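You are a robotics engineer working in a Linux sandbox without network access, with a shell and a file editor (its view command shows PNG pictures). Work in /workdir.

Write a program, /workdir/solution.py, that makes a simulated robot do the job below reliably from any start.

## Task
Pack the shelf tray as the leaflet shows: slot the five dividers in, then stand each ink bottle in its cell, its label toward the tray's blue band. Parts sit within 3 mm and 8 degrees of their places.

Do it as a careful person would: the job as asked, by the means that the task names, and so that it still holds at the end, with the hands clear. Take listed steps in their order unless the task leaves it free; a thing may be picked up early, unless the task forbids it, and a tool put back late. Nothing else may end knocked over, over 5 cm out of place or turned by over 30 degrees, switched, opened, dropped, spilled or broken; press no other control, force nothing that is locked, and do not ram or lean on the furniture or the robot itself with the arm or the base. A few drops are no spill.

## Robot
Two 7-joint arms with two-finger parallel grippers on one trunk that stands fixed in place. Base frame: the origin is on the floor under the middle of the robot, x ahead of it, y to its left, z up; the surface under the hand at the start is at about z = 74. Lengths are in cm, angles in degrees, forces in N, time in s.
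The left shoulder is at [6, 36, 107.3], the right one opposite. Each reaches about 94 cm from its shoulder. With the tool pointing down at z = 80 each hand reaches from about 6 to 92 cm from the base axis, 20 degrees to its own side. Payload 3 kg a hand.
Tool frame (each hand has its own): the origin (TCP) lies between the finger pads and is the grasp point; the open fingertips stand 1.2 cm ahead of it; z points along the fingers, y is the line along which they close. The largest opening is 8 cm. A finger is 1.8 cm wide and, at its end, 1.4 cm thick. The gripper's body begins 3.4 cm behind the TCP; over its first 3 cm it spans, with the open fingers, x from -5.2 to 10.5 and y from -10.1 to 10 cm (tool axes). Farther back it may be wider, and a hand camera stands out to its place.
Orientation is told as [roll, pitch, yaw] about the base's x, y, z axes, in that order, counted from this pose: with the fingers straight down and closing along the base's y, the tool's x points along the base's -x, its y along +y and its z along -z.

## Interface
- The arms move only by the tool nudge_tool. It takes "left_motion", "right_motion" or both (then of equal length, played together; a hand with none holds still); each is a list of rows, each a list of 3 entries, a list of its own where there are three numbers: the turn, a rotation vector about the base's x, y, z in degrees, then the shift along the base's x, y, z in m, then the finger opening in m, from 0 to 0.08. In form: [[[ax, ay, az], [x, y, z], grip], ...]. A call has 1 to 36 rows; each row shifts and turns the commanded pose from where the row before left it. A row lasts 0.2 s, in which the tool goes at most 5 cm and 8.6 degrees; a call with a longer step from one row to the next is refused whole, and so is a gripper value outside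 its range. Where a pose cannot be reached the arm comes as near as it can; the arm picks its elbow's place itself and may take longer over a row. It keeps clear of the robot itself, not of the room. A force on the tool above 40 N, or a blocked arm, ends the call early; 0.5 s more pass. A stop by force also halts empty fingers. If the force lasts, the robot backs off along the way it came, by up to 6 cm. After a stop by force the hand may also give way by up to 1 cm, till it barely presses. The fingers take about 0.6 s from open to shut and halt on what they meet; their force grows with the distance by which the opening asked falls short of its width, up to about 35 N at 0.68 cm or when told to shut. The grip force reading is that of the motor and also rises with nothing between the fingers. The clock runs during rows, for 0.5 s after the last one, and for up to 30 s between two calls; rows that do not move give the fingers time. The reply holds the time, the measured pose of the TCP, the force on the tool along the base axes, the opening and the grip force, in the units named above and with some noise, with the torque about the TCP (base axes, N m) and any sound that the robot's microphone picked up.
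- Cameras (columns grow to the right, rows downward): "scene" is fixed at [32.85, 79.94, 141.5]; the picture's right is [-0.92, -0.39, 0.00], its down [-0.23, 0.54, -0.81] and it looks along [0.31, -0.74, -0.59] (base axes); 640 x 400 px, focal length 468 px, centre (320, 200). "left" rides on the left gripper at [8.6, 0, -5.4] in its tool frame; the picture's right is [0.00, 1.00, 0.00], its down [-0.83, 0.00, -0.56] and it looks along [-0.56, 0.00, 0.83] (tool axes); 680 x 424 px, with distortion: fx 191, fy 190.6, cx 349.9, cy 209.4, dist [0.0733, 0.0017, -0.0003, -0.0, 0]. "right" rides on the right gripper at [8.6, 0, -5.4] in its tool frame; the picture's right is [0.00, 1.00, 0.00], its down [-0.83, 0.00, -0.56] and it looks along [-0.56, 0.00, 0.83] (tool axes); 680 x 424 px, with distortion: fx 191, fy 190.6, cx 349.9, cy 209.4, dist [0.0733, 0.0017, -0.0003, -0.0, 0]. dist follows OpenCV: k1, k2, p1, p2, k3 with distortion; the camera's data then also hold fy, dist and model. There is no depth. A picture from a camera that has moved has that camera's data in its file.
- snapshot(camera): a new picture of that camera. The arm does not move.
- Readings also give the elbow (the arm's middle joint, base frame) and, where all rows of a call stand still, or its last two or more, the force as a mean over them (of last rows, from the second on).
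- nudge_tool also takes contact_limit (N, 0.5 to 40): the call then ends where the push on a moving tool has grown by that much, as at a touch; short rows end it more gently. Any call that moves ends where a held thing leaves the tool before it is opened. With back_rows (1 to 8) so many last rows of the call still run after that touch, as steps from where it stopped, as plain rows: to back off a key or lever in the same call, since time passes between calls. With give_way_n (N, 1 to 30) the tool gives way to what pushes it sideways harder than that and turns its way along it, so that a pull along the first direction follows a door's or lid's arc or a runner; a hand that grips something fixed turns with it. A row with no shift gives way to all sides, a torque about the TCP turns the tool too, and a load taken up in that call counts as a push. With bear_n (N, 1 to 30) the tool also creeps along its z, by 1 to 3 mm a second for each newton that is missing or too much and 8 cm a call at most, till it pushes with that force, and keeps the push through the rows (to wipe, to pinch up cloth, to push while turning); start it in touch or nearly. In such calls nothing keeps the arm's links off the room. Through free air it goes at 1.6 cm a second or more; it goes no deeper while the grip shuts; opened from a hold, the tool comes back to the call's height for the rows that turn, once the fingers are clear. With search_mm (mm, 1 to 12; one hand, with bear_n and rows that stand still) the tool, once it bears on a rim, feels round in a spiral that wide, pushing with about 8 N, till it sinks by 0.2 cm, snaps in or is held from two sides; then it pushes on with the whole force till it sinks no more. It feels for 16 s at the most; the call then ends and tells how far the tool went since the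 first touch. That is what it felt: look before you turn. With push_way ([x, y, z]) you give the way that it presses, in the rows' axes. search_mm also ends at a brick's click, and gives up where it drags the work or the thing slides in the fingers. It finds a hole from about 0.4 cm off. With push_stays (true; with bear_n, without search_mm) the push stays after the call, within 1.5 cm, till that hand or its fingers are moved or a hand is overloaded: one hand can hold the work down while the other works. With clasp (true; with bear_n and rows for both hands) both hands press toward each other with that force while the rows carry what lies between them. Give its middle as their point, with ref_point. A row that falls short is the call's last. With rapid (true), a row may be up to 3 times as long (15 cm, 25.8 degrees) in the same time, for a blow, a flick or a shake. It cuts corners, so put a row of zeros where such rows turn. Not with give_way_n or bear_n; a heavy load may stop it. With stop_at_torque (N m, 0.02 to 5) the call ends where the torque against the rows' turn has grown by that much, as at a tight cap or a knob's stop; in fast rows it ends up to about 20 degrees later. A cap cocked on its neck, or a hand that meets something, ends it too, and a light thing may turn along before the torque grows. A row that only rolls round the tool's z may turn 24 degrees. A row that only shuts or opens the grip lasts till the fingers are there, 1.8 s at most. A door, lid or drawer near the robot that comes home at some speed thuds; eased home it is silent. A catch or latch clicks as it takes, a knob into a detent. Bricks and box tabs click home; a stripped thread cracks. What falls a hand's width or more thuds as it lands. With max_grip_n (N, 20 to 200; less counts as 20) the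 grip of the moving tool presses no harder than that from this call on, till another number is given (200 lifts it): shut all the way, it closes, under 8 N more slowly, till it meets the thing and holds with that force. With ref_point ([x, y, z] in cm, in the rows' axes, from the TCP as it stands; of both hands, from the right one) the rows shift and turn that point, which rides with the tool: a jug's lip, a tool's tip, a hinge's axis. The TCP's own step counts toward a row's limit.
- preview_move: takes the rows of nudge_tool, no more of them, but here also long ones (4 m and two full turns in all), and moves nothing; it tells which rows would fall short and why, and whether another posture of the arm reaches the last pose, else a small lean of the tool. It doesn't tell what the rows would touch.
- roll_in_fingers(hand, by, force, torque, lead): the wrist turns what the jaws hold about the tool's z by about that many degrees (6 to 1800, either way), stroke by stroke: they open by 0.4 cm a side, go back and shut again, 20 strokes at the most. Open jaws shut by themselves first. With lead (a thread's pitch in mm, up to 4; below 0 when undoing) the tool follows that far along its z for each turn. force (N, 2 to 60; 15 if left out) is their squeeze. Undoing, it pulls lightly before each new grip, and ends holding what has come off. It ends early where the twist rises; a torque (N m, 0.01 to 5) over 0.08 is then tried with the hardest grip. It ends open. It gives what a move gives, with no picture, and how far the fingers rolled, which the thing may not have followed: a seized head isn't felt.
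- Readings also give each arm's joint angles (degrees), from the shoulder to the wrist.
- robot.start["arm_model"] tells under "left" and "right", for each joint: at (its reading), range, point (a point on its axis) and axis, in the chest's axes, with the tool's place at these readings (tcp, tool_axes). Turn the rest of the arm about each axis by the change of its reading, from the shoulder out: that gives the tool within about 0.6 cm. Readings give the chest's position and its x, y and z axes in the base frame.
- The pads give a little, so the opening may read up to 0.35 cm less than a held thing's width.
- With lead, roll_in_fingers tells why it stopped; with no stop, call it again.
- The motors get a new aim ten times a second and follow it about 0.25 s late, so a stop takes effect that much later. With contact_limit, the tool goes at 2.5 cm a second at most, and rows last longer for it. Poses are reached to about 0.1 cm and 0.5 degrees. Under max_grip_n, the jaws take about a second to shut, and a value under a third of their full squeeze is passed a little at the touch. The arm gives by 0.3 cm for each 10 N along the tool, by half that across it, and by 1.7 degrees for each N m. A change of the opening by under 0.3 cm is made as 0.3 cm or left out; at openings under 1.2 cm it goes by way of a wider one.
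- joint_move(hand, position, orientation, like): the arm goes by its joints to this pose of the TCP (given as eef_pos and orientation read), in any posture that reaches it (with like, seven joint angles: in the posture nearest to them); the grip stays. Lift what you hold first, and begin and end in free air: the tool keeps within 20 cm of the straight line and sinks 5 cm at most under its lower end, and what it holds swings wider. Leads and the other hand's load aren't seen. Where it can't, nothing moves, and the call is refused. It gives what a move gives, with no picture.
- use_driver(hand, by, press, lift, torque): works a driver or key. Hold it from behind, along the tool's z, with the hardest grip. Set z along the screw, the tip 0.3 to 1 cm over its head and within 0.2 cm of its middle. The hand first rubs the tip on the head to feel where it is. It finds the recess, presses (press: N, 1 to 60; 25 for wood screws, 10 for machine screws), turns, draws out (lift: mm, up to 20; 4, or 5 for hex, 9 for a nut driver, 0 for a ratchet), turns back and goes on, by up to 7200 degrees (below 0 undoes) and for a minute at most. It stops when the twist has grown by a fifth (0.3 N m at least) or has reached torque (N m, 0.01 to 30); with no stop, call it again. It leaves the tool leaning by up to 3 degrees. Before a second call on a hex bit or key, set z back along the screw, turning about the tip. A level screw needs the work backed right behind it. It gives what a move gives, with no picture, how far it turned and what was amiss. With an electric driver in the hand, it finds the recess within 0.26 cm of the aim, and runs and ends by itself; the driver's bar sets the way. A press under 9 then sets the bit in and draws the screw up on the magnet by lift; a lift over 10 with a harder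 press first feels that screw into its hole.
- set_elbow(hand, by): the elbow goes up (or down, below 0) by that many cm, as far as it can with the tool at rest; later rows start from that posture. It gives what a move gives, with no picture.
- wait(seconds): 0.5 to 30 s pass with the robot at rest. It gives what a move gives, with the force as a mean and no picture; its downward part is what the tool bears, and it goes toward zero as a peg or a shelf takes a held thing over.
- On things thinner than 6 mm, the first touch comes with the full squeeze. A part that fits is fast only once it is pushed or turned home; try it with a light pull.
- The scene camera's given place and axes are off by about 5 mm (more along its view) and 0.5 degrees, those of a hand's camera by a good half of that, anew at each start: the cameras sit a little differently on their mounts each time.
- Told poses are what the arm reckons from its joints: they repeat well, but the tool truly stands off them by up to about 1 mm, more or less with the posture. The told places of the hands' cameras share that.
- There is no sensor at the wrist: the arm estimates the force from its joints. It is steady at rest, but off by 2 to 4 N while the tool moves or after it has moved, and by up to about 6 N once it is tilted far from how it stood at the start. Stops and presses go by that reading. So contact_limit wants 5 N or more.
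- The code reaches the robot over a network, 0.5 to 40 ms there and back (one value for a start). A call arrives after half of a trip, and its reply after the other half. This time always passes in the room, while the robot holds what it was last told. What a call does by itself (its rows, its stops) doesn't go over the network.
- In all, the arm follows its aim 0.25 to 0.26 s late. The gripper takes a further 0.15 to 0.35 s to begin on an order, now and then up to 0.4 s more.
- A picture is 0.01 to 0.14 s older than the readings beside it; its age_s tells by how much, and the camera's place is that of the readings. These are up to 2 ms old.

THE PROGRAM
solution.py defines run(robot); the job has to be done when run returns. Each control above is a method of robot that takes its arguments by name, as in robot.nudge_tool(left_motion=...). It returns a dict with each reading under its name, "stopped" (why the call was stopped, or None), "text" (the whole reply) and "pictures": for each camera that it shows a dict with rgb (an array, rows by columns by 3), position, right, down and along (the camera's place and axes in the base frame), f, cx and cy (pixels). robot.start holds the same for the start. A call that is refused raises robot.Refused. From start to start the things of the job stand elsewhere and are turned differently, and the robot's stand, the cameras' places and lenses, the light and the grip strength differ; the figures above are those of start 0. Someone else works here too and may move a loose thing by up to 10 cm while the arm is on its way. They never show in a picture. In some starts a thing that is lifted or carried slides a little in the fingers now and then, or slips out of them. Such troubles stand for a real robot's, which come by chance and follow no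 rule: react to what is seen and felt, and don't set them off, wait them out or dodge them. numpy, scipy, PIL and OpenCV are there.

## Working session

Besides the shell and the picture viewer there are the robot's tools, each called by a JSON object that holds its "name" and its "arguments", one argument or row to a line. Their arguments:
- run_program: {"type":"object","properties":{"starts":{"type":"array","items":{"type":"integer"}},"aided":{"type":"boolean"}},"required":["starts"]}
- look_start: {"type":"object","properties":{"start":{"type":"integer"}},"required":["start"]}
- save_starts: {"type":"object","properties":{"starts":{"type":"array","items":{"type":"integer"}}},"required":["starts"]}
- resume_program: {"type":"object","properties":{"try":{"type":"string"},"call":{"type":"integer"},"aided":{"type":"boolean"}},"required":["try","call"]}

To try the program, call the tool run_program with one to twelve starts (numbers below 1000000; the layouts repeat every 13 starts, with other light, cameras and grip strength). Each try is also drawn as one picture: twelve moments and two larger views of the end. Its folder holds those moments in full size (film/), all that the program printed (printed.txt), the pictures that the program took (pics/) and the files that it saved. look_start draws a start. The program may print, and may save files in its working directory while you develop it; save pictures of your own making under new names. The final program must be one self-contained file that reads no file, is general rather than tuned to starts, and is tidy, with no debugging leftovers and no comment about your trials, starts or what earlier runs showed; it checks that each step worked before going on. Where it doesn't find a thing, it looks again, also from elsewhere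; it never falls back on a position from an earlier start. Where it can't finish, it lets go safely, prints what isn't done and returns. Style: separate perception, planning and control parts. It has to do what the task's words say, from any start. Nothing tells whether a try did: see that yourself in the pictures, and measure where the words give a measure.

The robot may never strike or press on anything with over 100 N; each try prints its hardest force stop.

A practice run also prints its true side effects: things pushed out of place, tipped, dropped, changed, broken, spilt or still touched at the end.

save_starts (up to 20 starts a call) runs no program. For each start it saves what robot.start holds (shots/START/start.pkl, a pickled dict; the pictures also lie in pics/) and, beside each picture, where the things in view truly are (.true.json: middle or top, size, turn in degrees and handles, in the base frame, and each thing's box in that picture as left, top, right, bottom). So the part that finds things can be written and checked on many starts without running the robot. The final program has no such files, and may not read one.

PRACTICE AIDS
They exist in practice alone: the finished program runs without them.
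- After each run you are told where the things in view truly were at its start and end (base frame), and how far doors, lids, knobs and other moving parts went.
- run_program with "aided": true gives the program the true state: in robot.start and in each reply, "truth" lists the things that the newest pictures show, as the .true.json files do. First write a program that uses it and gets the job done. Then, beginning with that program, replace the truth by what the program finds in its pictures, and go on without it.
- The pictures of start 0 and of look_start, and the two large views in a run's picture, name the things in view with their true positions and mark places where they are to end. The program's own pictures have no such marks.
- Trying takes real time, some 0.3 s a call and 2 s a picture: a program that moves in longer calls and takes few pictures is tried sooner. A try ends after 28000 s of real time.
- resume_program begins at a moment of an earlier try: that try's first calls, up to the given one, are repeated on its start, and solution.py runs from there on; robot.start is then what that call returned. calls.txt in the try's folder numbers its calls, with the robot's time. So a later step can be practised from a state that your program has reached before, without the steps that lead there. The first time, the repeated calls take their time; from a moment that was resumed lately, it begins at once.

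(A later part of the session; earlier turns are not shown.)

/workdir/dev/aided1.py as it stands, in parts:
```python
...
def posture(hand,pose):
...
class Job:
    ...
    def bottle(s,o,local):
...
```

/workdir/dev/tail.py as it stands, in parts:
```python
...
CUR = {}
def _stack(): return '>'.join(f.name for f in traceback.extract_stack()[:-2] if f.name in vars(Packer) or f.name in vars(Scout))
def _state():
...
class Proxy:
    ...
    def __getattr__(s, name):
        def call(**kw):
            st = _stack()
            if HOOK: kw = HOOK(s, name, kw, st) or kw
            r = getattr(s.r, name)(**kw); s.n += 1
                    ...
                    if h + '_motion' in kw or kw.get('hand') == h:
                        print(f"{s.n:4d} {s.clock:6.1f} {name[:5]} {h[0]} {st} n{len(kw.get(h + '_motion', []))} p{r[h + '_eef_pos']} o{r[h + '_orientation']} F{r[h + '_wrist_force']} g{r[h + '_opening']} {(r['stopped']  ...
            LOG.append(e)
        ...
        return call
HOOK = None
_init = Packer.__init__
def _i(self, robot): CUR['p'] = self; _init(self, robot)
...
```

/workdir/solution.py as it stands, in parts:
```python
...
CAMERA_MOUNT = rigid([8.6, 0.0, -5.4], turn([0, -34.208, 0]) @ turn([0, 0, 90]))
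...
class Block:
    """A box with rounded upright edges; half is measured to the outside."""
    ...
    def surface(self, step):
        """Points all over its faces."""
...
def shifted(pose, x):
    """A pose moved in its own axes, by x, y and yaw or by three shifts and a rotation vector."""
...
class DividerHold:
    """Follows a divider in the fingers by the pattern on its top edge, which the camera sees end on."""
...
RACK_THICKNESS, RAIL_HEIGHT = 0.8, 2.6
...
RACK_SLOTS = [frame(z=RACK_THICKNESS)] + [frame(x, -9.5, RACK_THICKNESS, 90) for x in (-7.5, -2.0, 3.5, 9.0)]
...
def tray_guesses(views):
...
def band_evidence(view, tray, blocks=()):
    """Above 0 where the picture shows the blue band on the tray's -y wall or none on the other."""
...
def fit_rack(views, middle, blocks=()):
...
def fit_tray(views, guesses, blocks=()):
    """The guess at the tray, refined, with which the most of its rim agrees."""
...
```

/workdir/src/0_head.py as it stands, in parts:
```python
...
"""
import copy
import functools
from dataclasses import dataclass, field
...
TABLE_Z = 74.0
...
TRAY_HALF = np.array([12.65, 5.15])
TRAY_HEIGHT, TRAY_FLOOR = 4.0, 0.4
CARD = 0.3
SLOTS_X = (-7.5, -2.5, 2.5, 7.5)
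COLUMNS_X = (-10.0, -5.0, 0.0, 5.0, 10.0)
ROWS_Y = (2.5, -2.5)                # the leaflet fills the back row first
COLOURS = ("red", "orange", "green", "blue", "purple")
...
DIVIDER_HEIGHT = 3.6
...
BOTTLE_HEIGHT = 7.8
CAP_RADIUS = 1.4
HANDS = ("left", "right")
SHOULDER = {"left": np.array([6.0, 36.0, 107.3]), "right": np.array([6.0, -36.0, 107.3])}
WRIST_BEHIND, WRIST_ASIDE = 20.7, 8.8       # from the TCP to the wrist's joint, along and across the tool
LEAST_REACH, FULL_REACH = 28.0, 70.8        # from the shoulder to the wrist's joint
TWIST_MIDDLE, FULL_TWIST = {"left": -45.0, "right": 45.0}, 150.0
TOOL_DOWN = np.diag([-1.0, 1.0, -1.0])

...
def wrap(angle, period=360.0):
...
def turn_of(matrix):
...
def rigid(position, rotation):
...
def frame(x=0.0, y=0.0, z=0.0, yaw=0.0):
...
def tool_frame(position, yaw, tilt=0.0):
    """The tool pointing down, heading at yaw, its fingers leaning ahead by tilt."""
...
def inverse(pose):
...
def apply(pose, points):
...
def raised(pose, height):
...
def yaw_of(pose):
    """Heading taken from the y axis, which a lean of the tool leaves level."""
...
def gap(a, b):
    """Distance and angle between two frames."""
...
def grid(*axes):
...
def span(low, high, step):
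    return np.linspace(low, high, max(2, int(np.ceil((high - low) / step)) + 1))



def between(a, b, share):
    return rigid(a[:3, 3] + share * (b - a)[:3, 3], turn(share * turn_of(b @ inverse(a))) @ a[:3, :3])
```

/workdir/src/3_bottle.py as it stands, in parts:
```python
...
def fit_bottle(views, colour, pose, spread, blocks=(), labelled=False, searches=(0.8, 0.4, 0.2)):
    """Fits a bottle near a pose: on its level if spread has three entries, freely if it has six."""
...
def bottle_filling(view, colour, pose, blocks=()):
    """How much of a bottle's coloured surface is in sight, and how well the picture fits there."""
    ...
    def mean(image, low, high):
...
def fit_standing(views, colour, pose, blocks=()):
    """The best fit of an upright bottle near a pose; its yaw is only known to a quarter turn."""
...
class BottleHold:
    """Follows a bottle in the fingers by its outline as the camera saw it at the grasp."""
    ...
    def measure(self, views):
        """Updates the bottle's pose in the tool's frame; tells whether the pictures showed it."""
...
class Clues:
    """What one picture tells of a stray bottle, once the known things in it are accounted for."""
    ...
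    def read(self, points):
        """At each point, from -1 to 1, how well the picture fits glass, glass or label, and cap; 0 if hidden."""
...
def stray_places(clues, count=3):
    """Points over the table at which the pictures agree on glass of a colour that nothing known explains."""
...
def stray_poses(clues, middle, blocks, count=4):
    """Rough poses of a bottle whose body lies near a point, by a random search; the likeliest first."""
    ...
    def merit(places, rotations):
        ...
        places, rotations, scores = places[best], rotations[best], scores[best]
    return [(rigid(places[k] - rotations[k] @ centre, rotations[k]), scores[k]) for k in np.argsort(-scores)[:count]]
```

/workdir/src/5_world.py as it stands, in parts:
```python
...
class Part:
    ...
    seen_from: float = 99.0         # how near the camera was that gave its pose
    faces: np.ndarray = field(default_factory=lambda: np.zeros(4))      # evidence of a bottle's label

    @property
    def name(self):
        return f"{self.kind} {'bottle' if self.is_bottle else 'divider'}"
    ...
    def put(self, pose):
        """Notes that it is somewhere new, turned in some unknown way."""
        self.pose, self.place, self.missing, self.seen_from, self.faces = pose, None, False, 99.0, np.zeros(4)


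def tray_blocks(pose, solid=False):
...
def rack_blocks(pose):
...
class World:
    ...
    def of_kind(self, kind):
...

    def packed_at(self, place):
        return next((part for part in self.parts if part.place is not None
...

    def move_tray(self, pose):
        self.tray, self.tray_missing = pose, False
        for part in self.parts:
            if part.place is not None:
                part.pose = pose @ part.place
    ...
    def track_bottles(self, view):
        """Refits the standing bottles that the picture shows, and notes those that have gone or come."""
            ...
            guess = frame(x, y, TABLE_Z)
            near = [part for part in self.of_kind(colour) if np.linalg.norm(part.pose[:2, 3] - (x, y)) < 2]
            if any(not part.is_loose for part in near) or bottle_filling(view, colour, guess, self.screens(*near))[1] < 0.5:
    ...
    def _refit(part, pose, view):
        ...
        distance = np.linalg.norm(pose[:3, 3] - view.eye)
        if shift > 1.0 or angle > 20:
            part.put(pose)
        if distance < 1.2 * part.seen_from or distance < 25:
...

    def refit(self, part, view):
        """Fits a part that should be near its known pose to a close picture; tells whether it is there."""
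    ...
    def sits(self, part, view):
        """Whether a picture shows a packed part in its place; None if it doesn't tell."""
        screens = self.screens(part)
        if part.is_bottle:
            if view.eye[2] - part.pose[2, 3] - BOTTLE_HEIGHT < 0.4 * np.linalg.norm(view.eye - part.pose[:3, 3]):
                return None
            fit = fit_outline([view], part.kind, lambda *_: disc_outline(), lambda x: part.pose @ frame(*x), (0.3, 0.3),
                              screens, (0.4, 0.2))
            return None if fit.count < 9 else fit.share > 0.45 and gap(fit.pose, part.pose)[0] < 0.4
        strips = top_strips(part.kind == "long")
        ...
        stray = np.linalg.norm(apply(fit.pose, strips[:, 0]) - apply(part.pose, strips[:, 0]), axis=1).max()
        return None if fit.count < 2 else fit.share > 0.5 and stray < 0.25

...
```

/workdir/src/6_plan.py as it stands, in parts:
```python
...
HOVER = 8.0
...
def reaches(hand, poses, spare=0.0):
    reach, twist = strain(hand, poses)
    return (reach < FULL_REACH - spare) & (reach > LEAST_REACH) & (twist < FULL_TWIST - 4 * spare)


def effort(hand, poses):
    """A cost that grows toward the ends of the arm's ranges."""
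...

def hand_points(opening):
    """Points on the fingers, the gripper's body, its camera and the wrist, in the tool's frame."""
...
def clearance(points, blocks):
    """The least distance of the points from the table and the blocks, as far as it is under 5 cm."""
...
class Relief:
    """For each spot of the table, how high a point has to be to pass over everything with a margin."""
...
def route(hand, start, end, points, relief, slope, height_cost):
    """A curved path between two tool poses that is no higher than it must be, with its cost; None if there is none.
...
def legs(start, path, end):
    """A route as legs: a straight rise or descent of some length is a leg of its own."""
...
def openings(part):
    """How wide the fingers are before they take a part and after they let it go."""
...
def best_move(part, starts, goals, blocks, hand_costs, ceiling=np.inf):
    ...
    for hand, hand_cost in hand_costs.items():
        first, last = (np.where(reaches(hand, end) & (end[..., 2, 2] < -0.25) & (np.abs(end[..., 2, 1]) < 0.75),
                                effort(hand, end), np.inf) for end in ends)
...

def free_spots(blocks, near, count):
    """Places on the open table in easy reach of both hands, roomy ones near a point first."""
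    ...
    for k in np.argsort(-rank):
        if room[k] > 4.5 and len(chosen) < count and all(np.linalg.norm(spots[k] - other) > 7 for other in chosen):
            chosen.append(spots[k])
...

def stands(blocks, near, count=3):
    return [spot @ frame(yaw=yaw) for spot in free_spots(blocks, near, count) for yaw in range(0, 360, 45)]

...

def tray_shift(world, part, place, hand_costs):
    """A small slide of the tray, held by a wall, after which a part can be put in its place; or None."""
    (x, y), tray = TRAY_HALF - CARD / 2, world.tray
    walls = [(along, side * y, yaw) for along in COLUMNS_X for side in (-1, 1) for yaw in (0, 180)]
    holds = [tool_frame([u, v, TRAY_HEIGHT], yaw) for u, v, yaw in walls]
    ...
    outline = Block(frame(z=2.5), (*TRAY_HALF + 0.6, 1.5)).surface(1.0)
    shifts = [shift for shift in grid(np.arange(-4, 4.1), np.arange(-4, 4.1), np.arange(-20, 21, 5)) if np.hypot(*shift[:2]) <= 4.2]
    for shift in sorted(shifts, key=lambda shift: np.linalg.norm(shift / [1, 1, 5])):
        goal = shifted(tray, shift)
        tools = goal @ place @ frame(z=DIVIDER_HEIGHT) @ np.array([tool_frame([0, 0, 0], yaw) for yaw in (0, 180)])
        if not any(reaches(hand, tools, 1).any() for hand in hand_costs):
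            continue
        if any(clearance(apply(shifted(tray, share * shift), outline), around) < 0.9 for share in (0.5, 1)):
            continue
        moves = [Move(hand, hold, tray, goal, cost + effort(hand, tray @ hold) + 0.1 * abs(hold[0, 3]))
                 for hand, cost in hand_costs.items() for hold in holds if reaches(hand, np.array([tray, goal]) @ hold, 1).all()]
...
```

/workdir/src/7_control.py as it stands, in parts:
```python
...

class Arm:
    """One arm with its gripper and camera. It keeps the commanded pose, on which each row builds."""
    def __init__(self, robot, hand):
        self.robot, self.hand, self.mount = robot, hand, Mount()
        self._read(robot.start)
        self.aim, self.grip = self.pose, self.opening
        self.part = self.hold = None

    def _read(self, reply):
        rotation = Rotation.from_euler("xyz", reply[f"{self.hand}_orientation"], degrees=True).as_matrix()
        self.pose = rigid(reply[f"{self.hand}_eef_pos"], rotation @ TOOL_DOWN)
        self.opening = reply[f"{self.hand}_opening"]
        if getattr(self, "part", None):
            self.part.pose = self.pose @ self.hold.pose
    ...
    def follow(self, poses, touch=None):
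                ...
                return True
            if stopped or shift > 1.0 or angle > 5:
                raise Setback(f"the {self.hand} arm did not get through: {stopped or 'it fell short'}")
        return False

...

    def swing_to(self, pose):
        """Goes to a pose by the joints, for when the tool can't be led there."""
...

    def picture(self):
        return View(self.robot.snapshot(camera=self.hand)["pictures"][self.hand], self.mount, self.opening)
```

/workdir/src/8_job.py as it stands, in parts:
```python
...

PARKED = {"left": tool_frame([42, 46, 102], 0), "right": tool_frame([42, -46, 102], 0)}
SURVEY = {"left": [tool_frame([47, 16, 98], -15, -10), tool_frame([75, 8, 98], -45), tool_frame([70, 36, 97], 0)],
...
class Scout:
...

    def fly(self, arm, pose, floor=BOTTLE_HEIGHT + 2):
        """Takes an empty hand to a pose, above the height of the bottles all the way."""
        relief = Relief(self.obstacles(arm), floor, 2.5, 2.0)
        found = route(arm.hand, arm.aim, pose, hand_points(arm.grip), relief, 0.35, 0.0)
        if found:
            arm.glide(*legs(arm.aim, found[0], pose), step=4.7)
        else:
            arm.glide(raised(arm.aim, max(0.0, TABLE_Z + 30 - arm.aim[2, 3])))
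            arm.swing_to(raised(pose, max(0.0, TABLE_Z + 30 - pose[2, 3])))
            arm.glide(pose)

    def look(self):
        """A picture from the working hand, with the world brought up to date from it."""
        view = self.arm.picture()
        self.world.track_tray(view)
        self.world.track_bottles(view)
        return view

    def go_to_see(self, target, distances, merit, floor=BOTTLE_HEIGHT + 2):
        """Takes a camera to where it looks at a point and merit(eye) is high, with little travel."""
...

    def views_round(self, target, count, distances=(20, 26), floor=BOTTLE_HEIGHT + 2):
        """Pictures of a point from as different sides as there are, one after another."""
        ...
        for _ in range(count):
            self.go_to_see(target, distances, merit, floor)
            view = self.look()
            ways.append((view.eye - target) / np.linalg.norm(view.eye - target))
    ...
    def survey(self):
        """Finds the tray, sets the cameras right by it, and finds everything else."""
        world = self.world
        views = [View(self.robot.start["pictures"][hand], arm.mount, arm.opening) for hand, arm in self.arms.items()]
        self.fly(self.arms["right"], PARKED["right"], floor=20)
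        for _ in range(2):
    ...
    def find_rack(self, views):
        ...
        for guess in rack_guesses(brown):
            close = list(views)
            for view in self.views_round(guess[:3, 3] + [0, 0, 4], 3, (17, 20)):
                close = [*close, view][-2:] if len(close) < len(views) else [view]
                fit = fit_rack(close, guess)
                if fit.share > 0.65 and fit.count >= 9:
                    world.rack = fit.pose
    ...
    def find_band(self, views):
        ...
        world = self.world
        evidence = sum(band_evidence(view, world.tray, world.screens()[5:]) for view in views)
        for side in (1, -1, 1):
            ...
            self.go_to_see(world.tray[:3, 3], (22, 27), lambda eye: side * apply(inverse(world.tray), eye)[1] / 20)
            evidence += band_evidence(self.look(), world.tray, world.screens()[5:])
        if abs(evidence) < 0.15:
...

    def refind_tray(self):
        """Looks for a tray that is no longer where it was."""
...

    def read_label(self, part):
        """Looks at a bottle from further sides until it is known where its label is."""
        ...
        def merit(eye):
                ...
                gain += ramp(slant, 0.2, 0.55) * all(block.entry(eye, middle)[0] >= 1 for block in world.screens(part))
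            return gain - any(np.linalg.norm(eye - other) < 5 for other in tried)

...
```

View /workdir/v/a.png

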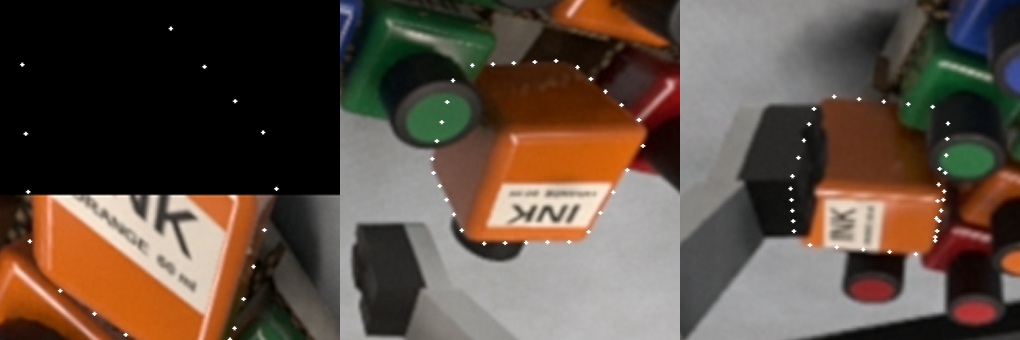

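```bash
cd /workdir; python - <<'E'
p='src/0_head.py'; s=open(p).read()
s=s.replace('''TOOL_DOWN = np''','''CROSS_REACH = 28.0                          # how far a hand may go to the other one's side
TOOL_DOWN = np''')
s=s.replace('''SHOULDER = {''','''SIDE = {"left": 1.0, "right": -1.0}
SHOULDER = {''')
s=s.replace('''int(np.ceil((high - low) / step)) + 1))



def''','''int(np.ceil((high - low) / step)) + 1))


def''')
s=s.rstrip('\n')+'\n\n'
open(p,'w').write(s)

p='src/5_world.py'; s=open(p).read()
s=s.replace('''    faces: np.ndarray = field(default_factory=lambda: np.zeros(4))      # evidence of a bottle's label
''','''    faces: np.ndarray = field(default_factory=lambda: np.zeros(4))      # evidence of a bottle's label
    eyes: list = field(default_factory=list)        # from where its label has been looked for
    failures: int = 0               # how often picking it up or finding it has failed
''')
s=s.replace('''        self.pose, self.place, self.missing, self.seen_from, self.faces = pose, None, False, 99.0, np.zeros(4)
''','''        self.pose, self.place, self.missing, self.seen_from = pose, None, False, 99.0
        self.faces, self.eyes = np.zeros(4), []
''')
s=s.replace('''    def move_tray(self, pose):''','''    def on_open_table(self, pose):
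        """Whether a bottle in this pose stands on the table, beside the tray and the rack."""
        bases = tray_blocks(self.tray, True) + rack_blocks(self.rack)[:1]
        return pose[2, 2] > 0.995 and pose[2, 3] < TABLE_Z + 0.3 and all(base.distance(pose[:3, 3]) > 1.5 for base in bases)

    def move_tray(self, pose):''')
old=s[s.index("            near = [part for part in self.of_kind(colour) if np.linalg.norm"):s.index("        for part in self.parts:\n            if part.is_bottle and part.is_loose and part not in shown")]
new='''            near = [part for part in self.of_kind(colour) if np.linalg.norm(part.pose[:2, 3] - (x, y)) < 3.2]
            screens = self.screens(*near)
            if any(not part.is_loose for part in near) or bottle_filling(view, colour, guess, screens)[1] < 0.5:
                continue
            fit = fit_standing([view], colour, guess, screens)
            if fit.share < 0.5 or bottle_filling(view, colour, fit.pose, screens)[1] < 0.7 or not self.on_open_table(fit.pose):
                continue
            if near:
                self._refit(near[0], fit.pose, view)
                shown.append(near[0])
            else:
                strangers.append((colour, fit.pose))
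'''
s=s.replace(old,new)
s=s.replace('''        if shift > 1.0 or angle > 20:
            part.put(pose)''','''        if shift > 1.0 or angle > 20 or part.missing:
            part.put(pose)''')
s=s.replace('''    def refit(self, part, view):''','''    def clues(self, part, views):
        """What pictures tell of a missing bottle."""
        twins = [other for other in self.of_kind(part.kind) if other is not part and not other.missing]
        lookalikes = self.fixed + [block for twin in twins for block in twin.blocks()]
        if part.kind == "blue":
            lookalikes.append(Block(self.tray @ frame(0, -TRAY_HALF[1], 1.15), (TRAY_HALF[0], 0.05, 0.7)))
        return [Clues(view, part.kind, self.screens(part), lookalikes) for view in views]

    def find_fallen(self, part, clues):
        """Fits a missing bottle in any pose to pictures from several sides; tells whether it was found."""
        views, screens = [clue.view for clue in clues], self.screens(part)
        for middle in stray_places(clues, 2):
            fits = [fit_bottle(views, part.kind, pose, (0.4, 0.4, 0.4, 8, 8, 8), screens, False, (0.6, 0.4, 0.2))
                    for pose in stray_poses(clues, middle, screens + rack_blocks(self.rack))]
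            fit = max(fits, key=lambda fit: fit.share)
            if fit.share > 0.45 and fit.count >= 25:
                part.put(settled(fit.pose))
                return True
        return False

    def refit(self, part, view):''')
s=s.replace('''        """Whether a picture shows a packed part in its place; None if it doesn't tell."""
        screens = self.screens(part)
        if part.is_bottle:
            if view.eye[2] - part.pose[2, 3] - BOTTLE_HEIGHT < 0.4 * np.linalg.norm(view.eye - part.pose[:3, 3]):
                return None
''','''        """A picture's vote on whether a packed part is in its place: 2 for, -1 against, 0 if it doesn't tell."""
        screens = self.screens(part)
        if part.is_bottle:
            if view.eye[2] - part.pose[2, 3] - BOTTLE_HEIGHT < 0.4 * np.linalg.norm(view.eye - part.pose[:3, 3]):
                return 0
''')
s=s.replace("return None if fit.count < 9 else fit.share > 0.45 and gap(fit.pose, part.pose)[0] < 0.4","return 0 if fit.count < 9 else 2 if fit.share > 0.45 and gap(fit.pose, part.pose)[0] < 0.4 else -1")
s=s.replace("return None if fit.count < 2 else fit.share > 0.5 and stray < 0.25","return 0 if fit.count < 2 else 2 if fit.share > 0.5 and stray < 0.25 else -1")
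open(p,'w').write(s)

p='src/3_bottle.py'; s=open(p).read()
s=s.replace("return [(rigid(places[k] - rotations[k] @ centre, rotations[k]), scores[k]) for k in np.argsort(-scores)[:count]]","return [rigid(places[k] - rotations[k] @ centre, rotations[k]) for k in np.argsort(-scores)[:count]]")
s+='''

def settled(pose):
    """A bottle's pose, made quite upright if it nearly is, and then put on the level that it is nearest to."""
    if pose[2, 2] < 0.995:
        return pose
    levels = TABLE_Z + np.array([0, TRAY_FLOOR, RACK_THICKNESS, TRAY_HEIGHT])
    level = levels[np.abs(levels - pose[2, 3]).argmin()]
    return frame(*apply(pose, [0, 0, 4])[:2], level if abs(level - pose[2, 3]) < 0.3 else pose[2, 3], yaw_of(pose))
'''
open(p,'w').write(s)

p='src/6_plan.py'; s=open(p).read()
s=s.replace('''    return (reach < FULL_REACH - spare) & (reach > LEAST_REACH) & (twist < FULL_TWIST - 4 * spare)
''','''    return ((reach < FULL_REACH - spare) & (reach > LEAST_REACH) & (twist < FULL_TWIST - 4 * spare)
            & (SIDE[hand] * poses[..., 1, 3] > spare - CROSS_REACH))
''')
s=s.replace("(np.abs(end[..., 2, 1]) < 0.75)","(np.abs(end[..., 2, 1]) < 0.25)")
s=s.replace('''def hand_points(opening):''','''def natural_posture(hand, pose):
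    """Joint angles near those with which the arm reaches a pose with its elbow up."""
    way = pose[:2, 3] - SHOULDER[hand][:2]
    heading = -SIDE[hand] * np.degrees(np.arctan2(way[1], way[0]))
    return [heading, 20.0, 0.0, 110.0, 0.0, 50.0, wrap(heading + SIDE[hand] * yaw_of(pose) + 45) - 45]


def hand_points(opening):''')
open(p,'w').write(s)

p='src/7_control.py'; s=open(p).read()
s=s.replace('''class Arm:''','''class FellShort(Setback):
    """The arm could not follow a path from the posture that it was in."""


class Arm:''')
s=s.replace('''        self._read(robot.start)
        self.aim, self.grip = self.pose, self.opening
        self.part = self.hold = None
''','''        self.part = self.hold = None
        self._read(robot.start)
        self.aim, self.grip = self.pose, self.opening
''')
s=s.replace('''        self.opening = reply[f"{self.hand}_opening"]
        if getattr(self, "part", None):''','''        self.opening, self.joints = reply[f"{self.hand}_opening"], reply[f"{self.hand}_joint angles"]
        if self.part:''')
s=s.replace('''            if stopped or shift > 1.0 or angle > 5:
                raise Setback(f"the {self.hand} arm did not get through: {stopped or 'it fell short'}")
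''','''            if stopped:
                raise Setback(f"the {self.hand} arm was {stopped}")
            if shift > 1.0 or angle > 5:
                raise FellShort(f"the {self.hand} arm fell short")
''')
old=s[s.index("    def swing_to"):s.index("    def picture")]
new='''    def raise_elbow(self):
        """Brings the elbow back up if it has wandered to one side, as it does over many moves."""
        if abs(self.joints[2]) > 25:
            try:
                self._read(self.robot.set_elbow(hand=self.hand, by=20))
            except self.robot.Refused as refusal:
                print(f"The {self.hand} elbow stays where it is: {refusal}")

    def swing_to(self, pose):
        """Goes to a pose by the joints, into the natural posture."""
        angles = Rotation.from_matrix(pose[:3, :3] @ TOOL_DOWN).as_euler("xyz", degrees=True)
        try:
            self._read(self.robot.joint_move(hand=self.hand, position=pose[:3, 3].tolist(), orientation=angles.tolist(),
                                             like=[float(angle) for angle in natural_posture(self.hand, pose)]))
        except self.robot.Refused as refusal:
            raise Setback(f"the {self.hand} arm found no way: {refusal}") from refusal
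        self.aim = self.pose

'''
s=s.replace(old,new)
open(p,'w').write(s)

p='src/8_job.py'; s=open(p).read()
s=s.replace('''PARKED = {"left": tool_frame([42, 46, 102], 0), "right": tool_frame([42, -46, 102], 0)}''',
'''PARKED = {hand: tool_frame([60, 55 * SIDE[hand], 101], 0) for hand in HANDS}
HOME = {hand: tool_frame([60, 22 * SIDE[hand], 106], 0) for hand in HANDS}''')
old=s[s.index("    def fly("):s.index("    def look(")]
new='''    def fly(self, arm, pose, floor=BOTTLE_HEIGHT + 2):
        """Takes an empty hand to a pose, above the bottles all the way; by way of a fresh posture if need be."""
        relief = Relief(self.obstacles(arm), floor, 2.5, 2.0)
        for afresh in (False, True) if abs(arm.joints[2]) < 80 else (True,):
            if afresh:
                with contextlib.suppress(FellShort):
                    arm.glide(raised(arm.aim, max(0.0, HOME[arm.hand][2, 3] - arm.aim[2, 3])))
                arm.swing_to(HOME[arm.hand])
            found = route(arm.hand, arm.aim, pose, hand_points(arm.grip), relief, 0.35, 0.0)
            if found:
                with contextlib.suppress(FellShort):
                    arm.glide(*legs(arm.aim, found[0], pose), step=4.7)
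                    arm.raise_elbow()
                    return
        raise Setback(f"there is no way for the {arm.hand} hand")

'''
s=s.replace(old,new)
old=s[s.index("    def go_to_see("):s.index("    def views_round(")]
new='''    def go_to_see(self, target, distances, merit, floor=BOTTLE_HEIGHT + 2, least=-np.inf):
        """Takes a camera to where it looks at a point and merit(eye) is high; tells whether there is such a place."""
        options = []
        for hand, arm in self.arms.items():
            for pose in viewpoints(hand, target, distances, self.world.blocks(), floor):
                travel = np.dot(gap(arm.pose, pose), (0.002, 0.0004)) + 0.15 * (arm is not self.arm)
                gain = merit(apply(pose, CAMERA_MOUNT[:3, 3]))
                if gain > least:
                    options.append((gain - travel - 0.05 * effort(hand, pose), hand, pose))
        if options:
            _, hand, pose = max(options, key=lambda option: option[0])
            self.fly(self.use(hand), pose, floor)
        return bool(options)

'''
s=s.replace(old,new)
s=s.replace('''            self.go_to_see(target, distances, merit, floor)
            view = self.look()''','''            if not self.go_to_see(target, distances, merit, floor):
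                return
            view = self.look()''')
s=s.replace('''            close = list(views)
            for view in self.views_round(guess[:3, 3] + [0, 0, 4], 3, (17, 20)):
                close = [*close, view][-2:] if len(close) < len(views) else [view]
                fit = fit_rack(close, guess)
''','''            close = []
            for view in self.views_round(guess[:3, 3] + [0, 0, 4], 3, (17, 20)):
                close.append(view)
                fit = fit_rack(close, guess)
''')
s=s.replace("band_evidence(view, world.tray, world.screens()[5:])","band_evidence(view, world.tray, screens)").replace("band_evidence(self.look(), world.tray, world.screens()[5:])","band_evidence(self.look(), world.tray, screens)")
s=s.replace('''        world = self.world
        evidence = sum(band''','''        world = self.world
        screens = [block for part in world.parts for block in part.blocks()]
        evidence = sum(band''')
old=s[s.index("            return gain - any("):]
new='''            return gain * all(np.linalg.norm(eye - other) > 5 for other in part.eyes)

        while not part.is_labelled and len(part.eyes) < 4:
            if not self.go_to_see(apply(part.pose, [0, 0, 4]), (18, 24), merit, least=0.2):
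                return
            eye = self.look().eye
            part.eyes.append(eye)
            if part.missing:
                raise Setback(f"the {part.name} is not where it was")

    def search_round(self, part, spot):
        """Looks for a missing bottle from three sides of a spot. Returns further spots that seem worth a look."""
        views = []
        for view in self.views_round(spot, 3, (22, 26), floor=13):
            if not part.missing:
                return []
            views.append(view)
        clues = self.world.clues(part, views)
        return [] if not views or self.world.find_fallen(part, clues) else list(stray_places(clues, 1))

    def locate_bottle(self, part):
        """Looks for a bottle round the place where it was last, then all over the table."""
        for spot in self.search_round(part, np.append(part.pose[:2, 3], TABLE_Z + 3)):
            self.search_round(part, spot)
        if part.missing:
            views = self.sweep()
            for view in views:
                self.world.track_bottles(view)
            for spot in stray_places(self.world.clues(part, views), 2):
                if part.missing:
                    self.search_round(part, spot)

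    def locate_divider(self, part):
        """Looks for a divider round the place where it was last."""
        for view in self.views_round(part.pose[:3, 3] + [0, 0, 3], 3, (17, 20)):
            if self.world.refit(part, view):
                return

    def locate(self, part):
        (self.locate_bottle if part.is_bottle else self.locate_divider)(part)
        if part.missing:
            part.failures += 1
            raise Setback(f"the {part.name} was not found")
'''
s=s.replace(old,new)
open(p,'w').write(s)
p='src/0_head.py'; s=open(p).read()
s=s.replace("import copy\n","import contextlib\nimport copy\n")
open(p,'w').write(s)
E
cat > src/9_pack.py <<'E'


# ======================================================================================
# The job: picking and placing
# ======================================================================================

DIVIDER_PLACES = [("long", frame(z=TRAY_FLOOR))] + [("short", frame(x, 0, TRAY_FLOOR, 90)) for x in SLOTS_X]
BOTTLE_PLACES = [(colour, frame(x, y, TRAY_FLOOR)) for y in ROWS_Y for colour, x in zip(COLOURS, COLUMNS_X)]
HEADROOM = 1.8      # under a carried part: more than it can slide down in the fingers
OVER_RIM = TRAY_HEIGHT - TRAY_FLOOR + HEADROOM
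STEPS_PER_PLACE = 8
MOST_FAILURES = 4
MOST_SETBACKS = 30


class Handler(Scout):
    """Picks parts up and puts them down, and checks each of these steps."""

    def take(self, part, move):
        """Closes the fingers on a part, after a look from above it, and checks that they hold it."""
        arm, world = self.use(move.hand), self.world
        arm.grip = openings(part)[0]
        part.failures += 1
        self.fly(arm, raised(move.start @ move.grasp, HOVER))
        there = world.refit(part, self.look())
        part.missing = not there
        shift, angle = gap(part.pose, move.start)
        if not there or shift > 0.8 or angle > 7:
            raise Setback(f"the {part.name} is not where it was")
        grasp, part.missing = part.pose @ move.grasp, True
        arm.glide([raised(grasp, 5), raised(grasp, 2.4)])
        if arm.glide(grasp, step=0.5, touch=10):
            raise Setback(f"the hand met something on its way to the {part.name}")
        arm.set_fingers(0)
        view, before = arm.picture(), part.pose
        if part.is_bottle:
            if abs(arm.opening - 2 * CAP_RADIUS + 0.1) > 0.3 or not world.refit(part, view):
                raise Setback(f"the fingers did not get the {part.name}")
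            part.pose = part.pose @ frame(yaw=0.6 * np.clip(turn_of(inverse(part.pose) @ before)[2], -3, 3))
            arm.hold = BottleHold(view, part.kind, part.pose, part.is_labelled)
        else:
            if not 0.1 < arm.opening < 2 * CARD:
                raise Setback(f"the fingers did not get the {part.name}")
            arm.hold = DividerHold(view, part.kind, view.tool @ inverse(move.grasp))
        arm.part = part
        part.held, part.place, part.missing, part.failures = True, None, False, 0

    def carry(self, goal, side=None):
        """Carries the held part to a pose, no higher than need be; by way of a pose beside it if that is lower."""
        arm = self.arm
        load = np.vstack([block.surface(1.0) for block in arm.part.blocks(arm.hold.pose)])
        points = np.vstack([hand_points(arm.opening), load])
        blocks = self.obstacles(arm, arm.part)
        relief = Relief(blocks, HEADROOM, 1.5, HEADROOM)
        ways = [[goal]]
        if side is not None:
            sweep = np.array([between(side, goal, share) for share in np.linspace(0, 1, 7)]) @ inverse(arm.hold.pose)
            if reaches(arm.hand, sweep).all() and all(clearance(apply(pose, points), blocks) > 0.3 for pose in sweep):
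                ways.append([side, goal])
        options = []
        for way in ways:
            tools = [pose @ inverse(arm.hold.pose) for pose in way]
            found = route(arm.hand, arm.aim, tools[0], points, relief, 1.2, 0.5)
            if found:
                cost = found[1] + 3 * (found[0][-1, 2, 3] - tools[0][2, 3]) + 8 * (len(way) - 1)
                options.append((cost, legs(arm.aim, found[0], tools[0]) + tools[1:]))
        if not options:
            raise NoPath(f"there is no path for the {arm.part.name}")
        arm.glide(*min(options, key=lambda option: option[0])[1])

    def check_hold(self):
        """Looks whether the held part has slid in the fingers; if it seems so, once more from a little higher."""
        arm = self.arm
        before, view = arm.hold.pose, self.look()
        shown = arm.hold.measure([view])
        shift, angle = gap(before, arm.hold.pose)
        if not shown or shift > 0.15 or angle > 1.5:
            arm.hold.pose = before
            arm.glide(raised(arm.aim, 1.5))
            arm.hold.measure([view, self.look()])

    def line_up(self, goal, height):
        """Brings the held part, as it now sits in the fingers, straight above its goal."""
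        arm = self.arm
        tool = goal @ inverse(arm.hold.pose)
        room = clearance(apply(tool, hand_points(arm.opening)), self.world.blocks(arm.part))
        if not reaches(arm.hand, tool, -0.7) or room < -0.1:
            raise Setback(f"the {arm.part.name} has slid too far in the fingers")
        above = raised(tool, height)
        arm.glide(raised(above, max(0.0, arm.aim[2, 3] - above[2, 3])), above, step=1.5)

    def lower(self, goal):
        """Lowers the held part gently, a little harder once it is well in. Returns how far short it stopped."""
        arm = self.arm
        tool = goal @ inverse(arm.hold.pose)
        if arm.glide(tool, step=0.5, touch=8) and 0.2 < arm.pose[2, 3] - tool[2, 3] < 2.8:
            arm.glide(tool, step=0.5, touch=14)
        return arm.pose[2, 3] - tool[2, 3]

    def let_go(self):
        """Opens the fingers and lifts the hand away; from a divider also a little aside, for a look at it."""
        arm = self.arm
        part, arm.part, arm.hold = arm.part, None, None
        if part:
            part.held = False
        arm.set_fingers(openings(part)[1] if part else max(arm.grip, arm.opening + 1.5))
        up = raised(arm.aim, HOVER)
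        asides = [up @ frame(y=side) for side in (3.5, -3.5) if part and not part.is_bottle]
        arm.glide([raised(arm.aim, 5), next((pose for pose in asides if reaches(arm.hand, pose)), up)])

    def pack(self, place):
        """Puts the held part into its place in the tray."""
        world, arm, part = self.world, self.arm, self.arm.part
        over = raised(world.tray @ place, OVER_RIM)
        self.carry(over, over @ frame(y=7.0 * np.sign(place[1, 3])) if part.is_bottle else None)
        for offset in ((0, 0), (0, 0), (0.2, 0.2), (-0.2, -0.2), (0.2, -0.2), (-0.2, 0.2)):
            self.check_hold()
            if world.tray_missing:
                raise Setback("the tray is not where it was")
            goal = world.tray @ place @ frame(*offset)
            self.line_up(goal, OVER_RIM)
            try:
                if self.lower(goal) < (HEADROOM if part.is_bottle else 0.6):
                    break
            except Slipped as slip:
                print(f"Setback: {slip} just over its place.")
                break
            arm.glide(raised(arm.aim, max(0.0, over[2, 3] - part.pose[2, 3])), step=1.5)
        else:
            raise Setback(f"the {part.name} did not go in")
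        part.place, part.pose = place, world.tray @ place
        self.let_go()
        if world.sits(part, self.look()) <= 0:
            self.inspect([part])

    def stand(self, goal):
        """Sets the held part down outside the tray."""
        part = self.arm.part
        height = HEADROOM + (0 if part.is_bottle else RAIL_HEIGHT - RACK_THICKNESS)
        self.carry(raised(goal, height))
        self.check_hold()
        self.line_up(goal, height)
        if self.lower(goal) > (HEADROOM if part.is_bottle else 0.8):
            raise Setback(f"the {part.name} could not be set down")
        part.pose, part.eyes = goal, []
        self.let_go()
        part.missing = not self.world.refit(part, self.look())

    def set_aside(self):
        """Puts what the hand holds where it is safe: a bottle on the open table, a divider in the rack."""
        world, arm, part = self.world, self.arm, self.arm.part
        blocks = world.blocks(part)
        if part.is_bottle:
            goals = stands(blocks, part.pose[:3, 3], 8, 7.0)
        else:
            slots = [world.rack @ slot for k, slot in enumerate(RACK_SLOTS) if (k == 0) == (part.kind == "long")]
            goals = [slot @ frame(yaw=yaw) for slot in slots for yaw in (0, 180) if all(
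                other is part or gap(other.pose, slot)[0] > 2 for other in world.parts)]
        if world.tray_missing:
            arm.glide(raised(arm.aim, max(0.0, TABLE_Z + BOTTLE_HEIGHT + HEADROOM - part.pose[2, 3])))
            self.refind_tray([arm.picture()])
        for goal in sorted(goals, key=lambda goal: np.dot(gap(goal, part.pose), (1, 0.1))):
            tool = goal @ inverse(arm.hold.pose)
            if reaches(arm.hand, tool) and clearance(apply(tool, hand_points(openings(part)[1])), blocks) > 0.5:
                with contextlib.suppress(NoPath):
                    return self.stand(goal)
        raise Setback(f"there is no place to put the {part.name} down")

    def inspect(self, parts):
        """Looks from further sides until each of some packed parts has been seen in its place or found amiss."""
        world = self.world
        votes = dict.fromkeys(parts, 0)
        middle = np.mean([part.pose[:3, 3] for part in parts], axis=0) + [0, 0, 4]
        for view in self.views_round(middle, 3, (20, 24), floor=13):
            for part in parts:
                votes[part] += world.sits(part, view)
            if min(votes.values()) > 0 and not world.tray_missing:
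                return
        if world.tray_missing:
            raise Setback("the tray is not where it was")
        for part in parts:
            if votes[part] < 0:
                part.place, part.missing = None, True
                print(f"The {part.name} does not sit in its place.")

    def slide_tray(self, move):
        """Takes the tray by a wall and slides it a little over the table."""
        arm, world = self.use(move.hand), self.world
        arm.grip = 2.0
        self.fly(arm, raised(move.start @ move.grasp, HOVER))
        self.look()
        if world.tray_missing or gap(world.tray, move.start)[0] > 0.8:
            raise Setback("the tray is not where it was")
        arm.glide(raised(world.tray @ move.grasp, 2))
        if arm.glide(world.tray @ move.grasp, step=0.5, touch=10):
            raise Setback("the hand met something on its way to the tray")
        arm.set_fingers(0)
        grasp = inverse(world.tray) @ arm.aim
        arm.glide(raised(move.goal @ grasp, 0.05), step=0.5, touch=15)
        slid = arm.pose @ inverse(grasp)
        world.move_tray(frame(*slid[:2, 3], TABLE_Z, yaw_of(slid)))
        self.let_go()
        self.look()


class Packer(Handler):
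    """Fills the tray's places in the leaflet's order, and gets over setbacks."""

    def __init__(self, robot):
        super().__init__(robot)
        self.setbacks = 0

    def choose(self, kind, place):
        """The part to go into a place, its move, and the pose in the tray that the move ends in, if it does."""
        world = self.world
        places = [place] if kind in COLOURS else [place, place @ frame(yaw=180)]
        goals = [world.tray @ pose for pose in places]
        options = []
        for part in world.at_hand(kind):
            blocks, doubt = world.blocks(part), 2.0 * part.failures
            known = part.is_labelled or not part.is_bottle
            move = best_move(part, [part.pose], goals, blocks, self.hand_costs()) if known else None
            if move:
                options.append((move.cost + doubt, part, move, inverse(world.tray) @ move.goal))
            if part.is_bottle and (move is None or move.cost > 6):
                move = staging_move(part, goals if known else [], blocks, self.hand_costs())
                if move:
                    options.append((move.cost + doubt + (3 if known else 8), part, move, None))
        return min(options, key=lambda option: option[0])[1:] if options else None

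    def move_away(self, bottles):
        """Stands the first of some bottles that can be moved on a free spot; tells whether there was one."""
        for part in bottles:
            move = staging_move(part, [], self.world.blocks(part), self.hand_costs())
            if move:
                self.take(part, move)
                self.stand(move.goal)
                return True
        return False

    def neighbours(self, poses, but):
        """The bottles that stand next to some poses, loose and near ones first."""
        def distance(part):
            return min(gap(part.pose, pose)[0] for pose in poses)

        near = [part for part in self.world.parts if part.is_bottle and part not in but and not part.missing
                and distance(part) < 13]
        return sorted(near, key=lambda part: distance(part) + 6 * (not part.is_loose))

    def make_room(self, kind, place):
        """Moves the tray or a bottle that stands in the way of filling a place."""
        world, parts = self.world, self.world.at_hand(kind)
        move = None if kind in COLOURS else tray_shift(world, self.hand_costs(), lambda tray: within_reach(tray @ place))
        if move:
            self.slide_tray(move)
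        elif not self.move_away(self.neighbours([world.tray @ place] + [part.pose for part in parts], parts)):
            raise GiveUp(f"no {kind} part can be brought to its place")

    def pick_up_fallen(self, part):
        """Stands a fallen bottle on the table, after making room for the fingers if there is none."""
        world = self.world
        if self.move_away([part]):
            return
        part.failures += 1
        cap = apply(part.pose, [0, 0, BOTTLE_HEIGHT - 0.5])
        move = part.pose[2, 3] < TABLE_Z + 2.6 and tray_shift(
            world, self.hand_costs(), lambda tray: tray_blocks(tray, True)[0].distance(cap) > 4.5)
        if move:
            self.slide_tray(move)
        elif not self.move_away(self.neighbours([frame(*cap)], [part])):
            raise Setback(f"the fingers can't get at the {part.name}")

    def advance(self, kind, place):
        """Takes one step toward filling a place."""
        world = self.world
        if world.tray_missing and not self.refind_tray(self.views_round(world.tray[:3, 3], 4, (26, 30), floor=13)):
            raise Setback("the tray was not found again")
        for part in world.parts:
            if part.is_loose and part.failures < MOST_FAILURES:
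                if part.missing:
                    self.locate(part)
                if part.is_bottle and not world.on_open_table(part.pose):
                    return self.pick_up_fallen(part)
        if not world.at_hand(kind):
            self.look_everywhere()
            if not world.at_hand(kind):
                raise GiveUp(f"no {kind} part is in sight")
        for part in world.at_hand(kind):
            if part.is_bottle:
                self.read_label(part)
        choice = self.choose(kind, place)
        if choice is None:
            return self.make_room(kind, place)
        part, move, ending = choice
        self.take(part, move)
        return self.stand(move.goal) if ending is None else self.pack(ending)

    def empty_hand(self, slipped):
        """Leaves the working hand empty and clear of the things on the table."""
        arm = self.arm
        for _ in range(3):
            if arm.part and not slipped:
                try:
                    self.set_aside()
                except Setback as setback:
                    print(f"Setback: {setback}.")
                    slipped = isinstance(setback, Slipped)
        if arm.part:
            if not slipped:
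                with contextlib.suppress(Setback):
                    arm.glide(raised(arm.aim, TABLE_Z - arm.part.pose[2, 3]), step=0.5, touch=8)
            arm.part.put(frame(*arm.part.pose[:2, 3], TABLE_Z))
            arm.part.missing = True
        if arm.part or arm.pose[2, 3] < TABLE_Z + BOTTLE_HEIGHT + 3:
            self.let_go()

    def attempt(self, step, *arguments):
        """Runs a step. After a setback it frees the hand, lets things come to rest and looks again."""
        try:
            step(*arguments)
        except Setback as setback:
            print(f"Setback: {setback}.")
            self.setbacks += 1
            with contextlib.suppress(Setback):
                self.empty_hand(isinstance(setback, Slipped))
            self.robot.wait(seconds=1.5)
            self.look()

    def fill(self, kind, place):
        try:
            for _ in range(STEPS_PER_PLACE):
                if not self.world.packed_at(place) and self.setbacks < MOST_SETBACKS:
                    self.attempt(self.advance, kind, place)
        except GiveUp as reason:
            print(f"Going on without one place: {reason}.")

    def fill_all(self, places):
        """Fills places, looks the result over and mends what is amiss; tells whether all are filled."""
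        for _ in range(3):
            for kind, place in places:
                self.fill(kind, place)
            parts = [part for part in (self.world.packed_at(place) for _, place in places) if part]
            if parts:
                self.attempt(self.inspect, parts)
            if all(self.world.packed_at(place) for _, place in places):
                return True
        return False

    def work(self):
        self.survey()
        if self.fill_all(DIVIDER_PLACES):
            self.fill_all(BOTTLE_PLACES)

    def finish(self):
        for hand in sorted(HANDS, key=lambda hand: hand != self.arm.hand):
            with contextlib.suppress(Setback):
                self.fly(self.arms[hand], PARKED[hand], floor=13)
        left = [f"the {kind} {'bottle' if kind in COLOURS else 'divider'} at {place[:2, 3].tolist()} in the tray"
                for kind, place in DIVIDER_PLACES + BOTTLE_PLACES if not self.world.packed_at(place)]
        print("Not done: " + "; ".join(left) if left else "The tray is packed.")


def run(robot):
    packer = Packer(robot)
    try:
        packer.work()
    except (GiveUp, Setback) as reason:
        print(f"Stopping: {reason}.")
    packer.finish()
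E
python - <<'E'
p='/workdir/src/8_job.py'; s=open(p).read()
old=s[s.index("    def refind_tray("):s.index("    def read_label(")]
new='''    def refind_tray(self, pictures):
        """Looks in one picture after another for a tray that has moved; tells whether it was found."""
        world, views = self.world, []
        for view in pictures:
            views.append(view)
            if not world.tray_missing:
                break
            turns = [pose @ frame(yaw=180 * np.round((yaw_of(world.tray) - yaw_of(pose)) / 180))
                     for pose in tray_guesses(views)]
            fit = fit_tray(views, [world.tray, *turns])
            if fit.share > 0.5 and fit.count >= 8:
                world.move_tray(fit.pose)
                break
        return not world.tray_missing

    def look_everywhere(self):
        views = self.sweep()
        for view in views:
            self.world.track_bottles(view)
        return views

'''
s=s.replace(old,new)
s=s.replace('''            views = self.sweep()
            for view in views:
                self.world.track_bottles(view)
            for spot in stray_places(self.world.clues(part, views), 2):''','''            for spot in stray_places(self.world.clues(part, self.look_everywhere()), 2):''')
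open(p,'w').write(s)
p='/workdir/src/7_control.py'; s=open(p).read()
s=s.replace('''class Arm:''','''class NoPath(Setback):
    """No path was found, and nothing has moved."""


class Arm:''')
open(p,'w').write(s)
p='/workdir/src/5_world.py'; s=open(p).read()
s=s.replace('''    def packed_at(self''','''    def at_hand(self, kind):
        """The parts of a kind that wait to be packed, each in a known place and upright."""
        return [part for part in self.of_kind(kind) if part.is_loose and not part.missing and part.is_upright]

    def packed_at(self''')
open(p,'w').write(s)
p='/workdir/src/6_plan.py'; s=open(p).read()
s=s.replace('''def free_spots(blocks, near, count):''','''def free_spots(blocks, near, count, least):''').replace("if room[k] > 4.5 and","if room[k] > least and")
s=s.replace('''def stands(blocks, near, count=3):
    return [spot @ frame(yaw=yaw) for spot in free_spots(blocks, near, count) for''','''def stands(blocks, near, count=3, least=4.5):
    return [spot @ frame(yaw=yaw) for spot in free_spots(blocks, near, count, least) for''')
s=s.replace('''def tray_shift(world, part, place, hand_costs):
    """A small slide of the tray, held by a wall, after which a part can be put in its place; or None."""
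    (x, y), tray = TRAY_HALF - CARD / 2, world.tray
''','''def within_reach(divider):
    """Whether a hand can put a divider in this pose with the tool upright."""
    tools = divider @ np.array([tool_frame([0, 0, DIVIDER_HEIGHT], yaw) for yaw in (0, 180)])
    return any(reaches(hand, tools, 1).any() for hand in HANDS)


def tray_shift(world, hand_costs, suits):
    """The smallest slide of the tray, held by a wall, to a pose that suits; None if there is none or no need."""
    y, tray = TRAY_HALF[1] - CARD / 2, world.tray
    if suits(tray):
        return None
''')
s=s.replace('''        tools = goal @ place @ frame(z=DIVIDER_HEIGHT) @ np.array([tool_frame([0, 0, 0], yaw) for yaw in (0, 180)])
        if not any(reaches(hand, tools, 1).any() for hand in hand_costs):
            continue
        if any(clearance(apply(shifted(tray, share * shift), outline), around) < 0.9 for share in (0.5, 1)):
            continue
''','''        if not suits(goal):
            continue
        if any(clearance(apply(shifted(tray, share * shift), outline), around) < least for share in (0.5, 1)):
            continue
''')
s=s.replace('''    shifts = [shift for shift in grid(''','''    least = min(0.9, clearance(apply(tray, outline), around))
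    shifts = [shift for shift in grid(''')
open(p,'w').write(s)

p='/workdir/dev/tail.py'; s=open(p).read()
s=s.replace("f.name in vars(Packer) or f.name in vars(Scout))","f.name not in ('work', 'fill_all', 'fill', 'attempt', 'advance', 'go_to_see', 'views_round') and any(f.name in vars(c) for c in (Packer, Handler, Scout)))")
s=s.replace("            if HOOK:","            if s.n >= MAX_CALLS or CUR['p'].setbacks > MAX_SETBACKS: raise RuntimeError('dev cutoff')\n            if HOOK:")
s=s.replace("HOOK = None","HOOK = None\nMAX_CALLS, MAX_SETBACKS = 480, 6")
s=s.replace("""g{r[h + '_opening']} {""","""g{r[h + '_opening']} j{[round(q) for q in r[h + '_joint angles'][:3]]} {""")
open(p,'w').write(s)
E
./mk.sh dev/tail.py; cat > dev/lint.py <<'E'
import ast,builtins,sys
src=open('/workdir/solution.py').read(); t=ast.parse(src)
defs=set(dir(builtins)); uses={}
for n in ast.walk(t):
    if isinstance(n,(ast.FunctionDef,ast.ClassDef)): defs.add(n.name)
    elif isinstance(n,ast.arg): defs.add(n.arg)
    elif isinstance(n,ast.alias): defs.add((n.asname or n.name).split('.')[0])
    elif isinstance(n,ast.ExceptHandler) and n.name: defs.add(n.name)
    elif isinstance(n,ast.Name):
        if isinstance(n.ctx,ast.Store): defs.add(n.id)
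        else: uses[n.id]=n.lineno
attrs={n.attr for n in ast.walk(t) if isinstance(n,ast.Attribute)}
print('undefined',{k:v for k,v in uses.items() if k not in defs})
print('unused',sorted(d for d in defs-set(dir(builtins)) if d not in uses and d not in attrs and not d.startswith('_')))
meth={n.name for n in ast.walk(t) if isinstance(n,ast.FunctionDef)}|{n.attr for n in ast.walk(t) if isinstance(n,ast.Attribute) and isinstance(n.ctx,ast.Store)}|{n.target.id for n in ast.walk(t) if isinstance(n,ast.AnnAssign)}
print('attr?',{n.attr for n in ast.walk(t) if isinstance(n,ast.Attribute) and isinstance(n.value,ast.Name) and n.value.id in('self','world','arm','part','view','move','fit') and n.attr not in meth})
E
python dev/lint.py
```

```text
2211 solution.py
undefined {}
unused ['LABEL_HALF']
attr? {'STEP', 'X', 'Y'}
```

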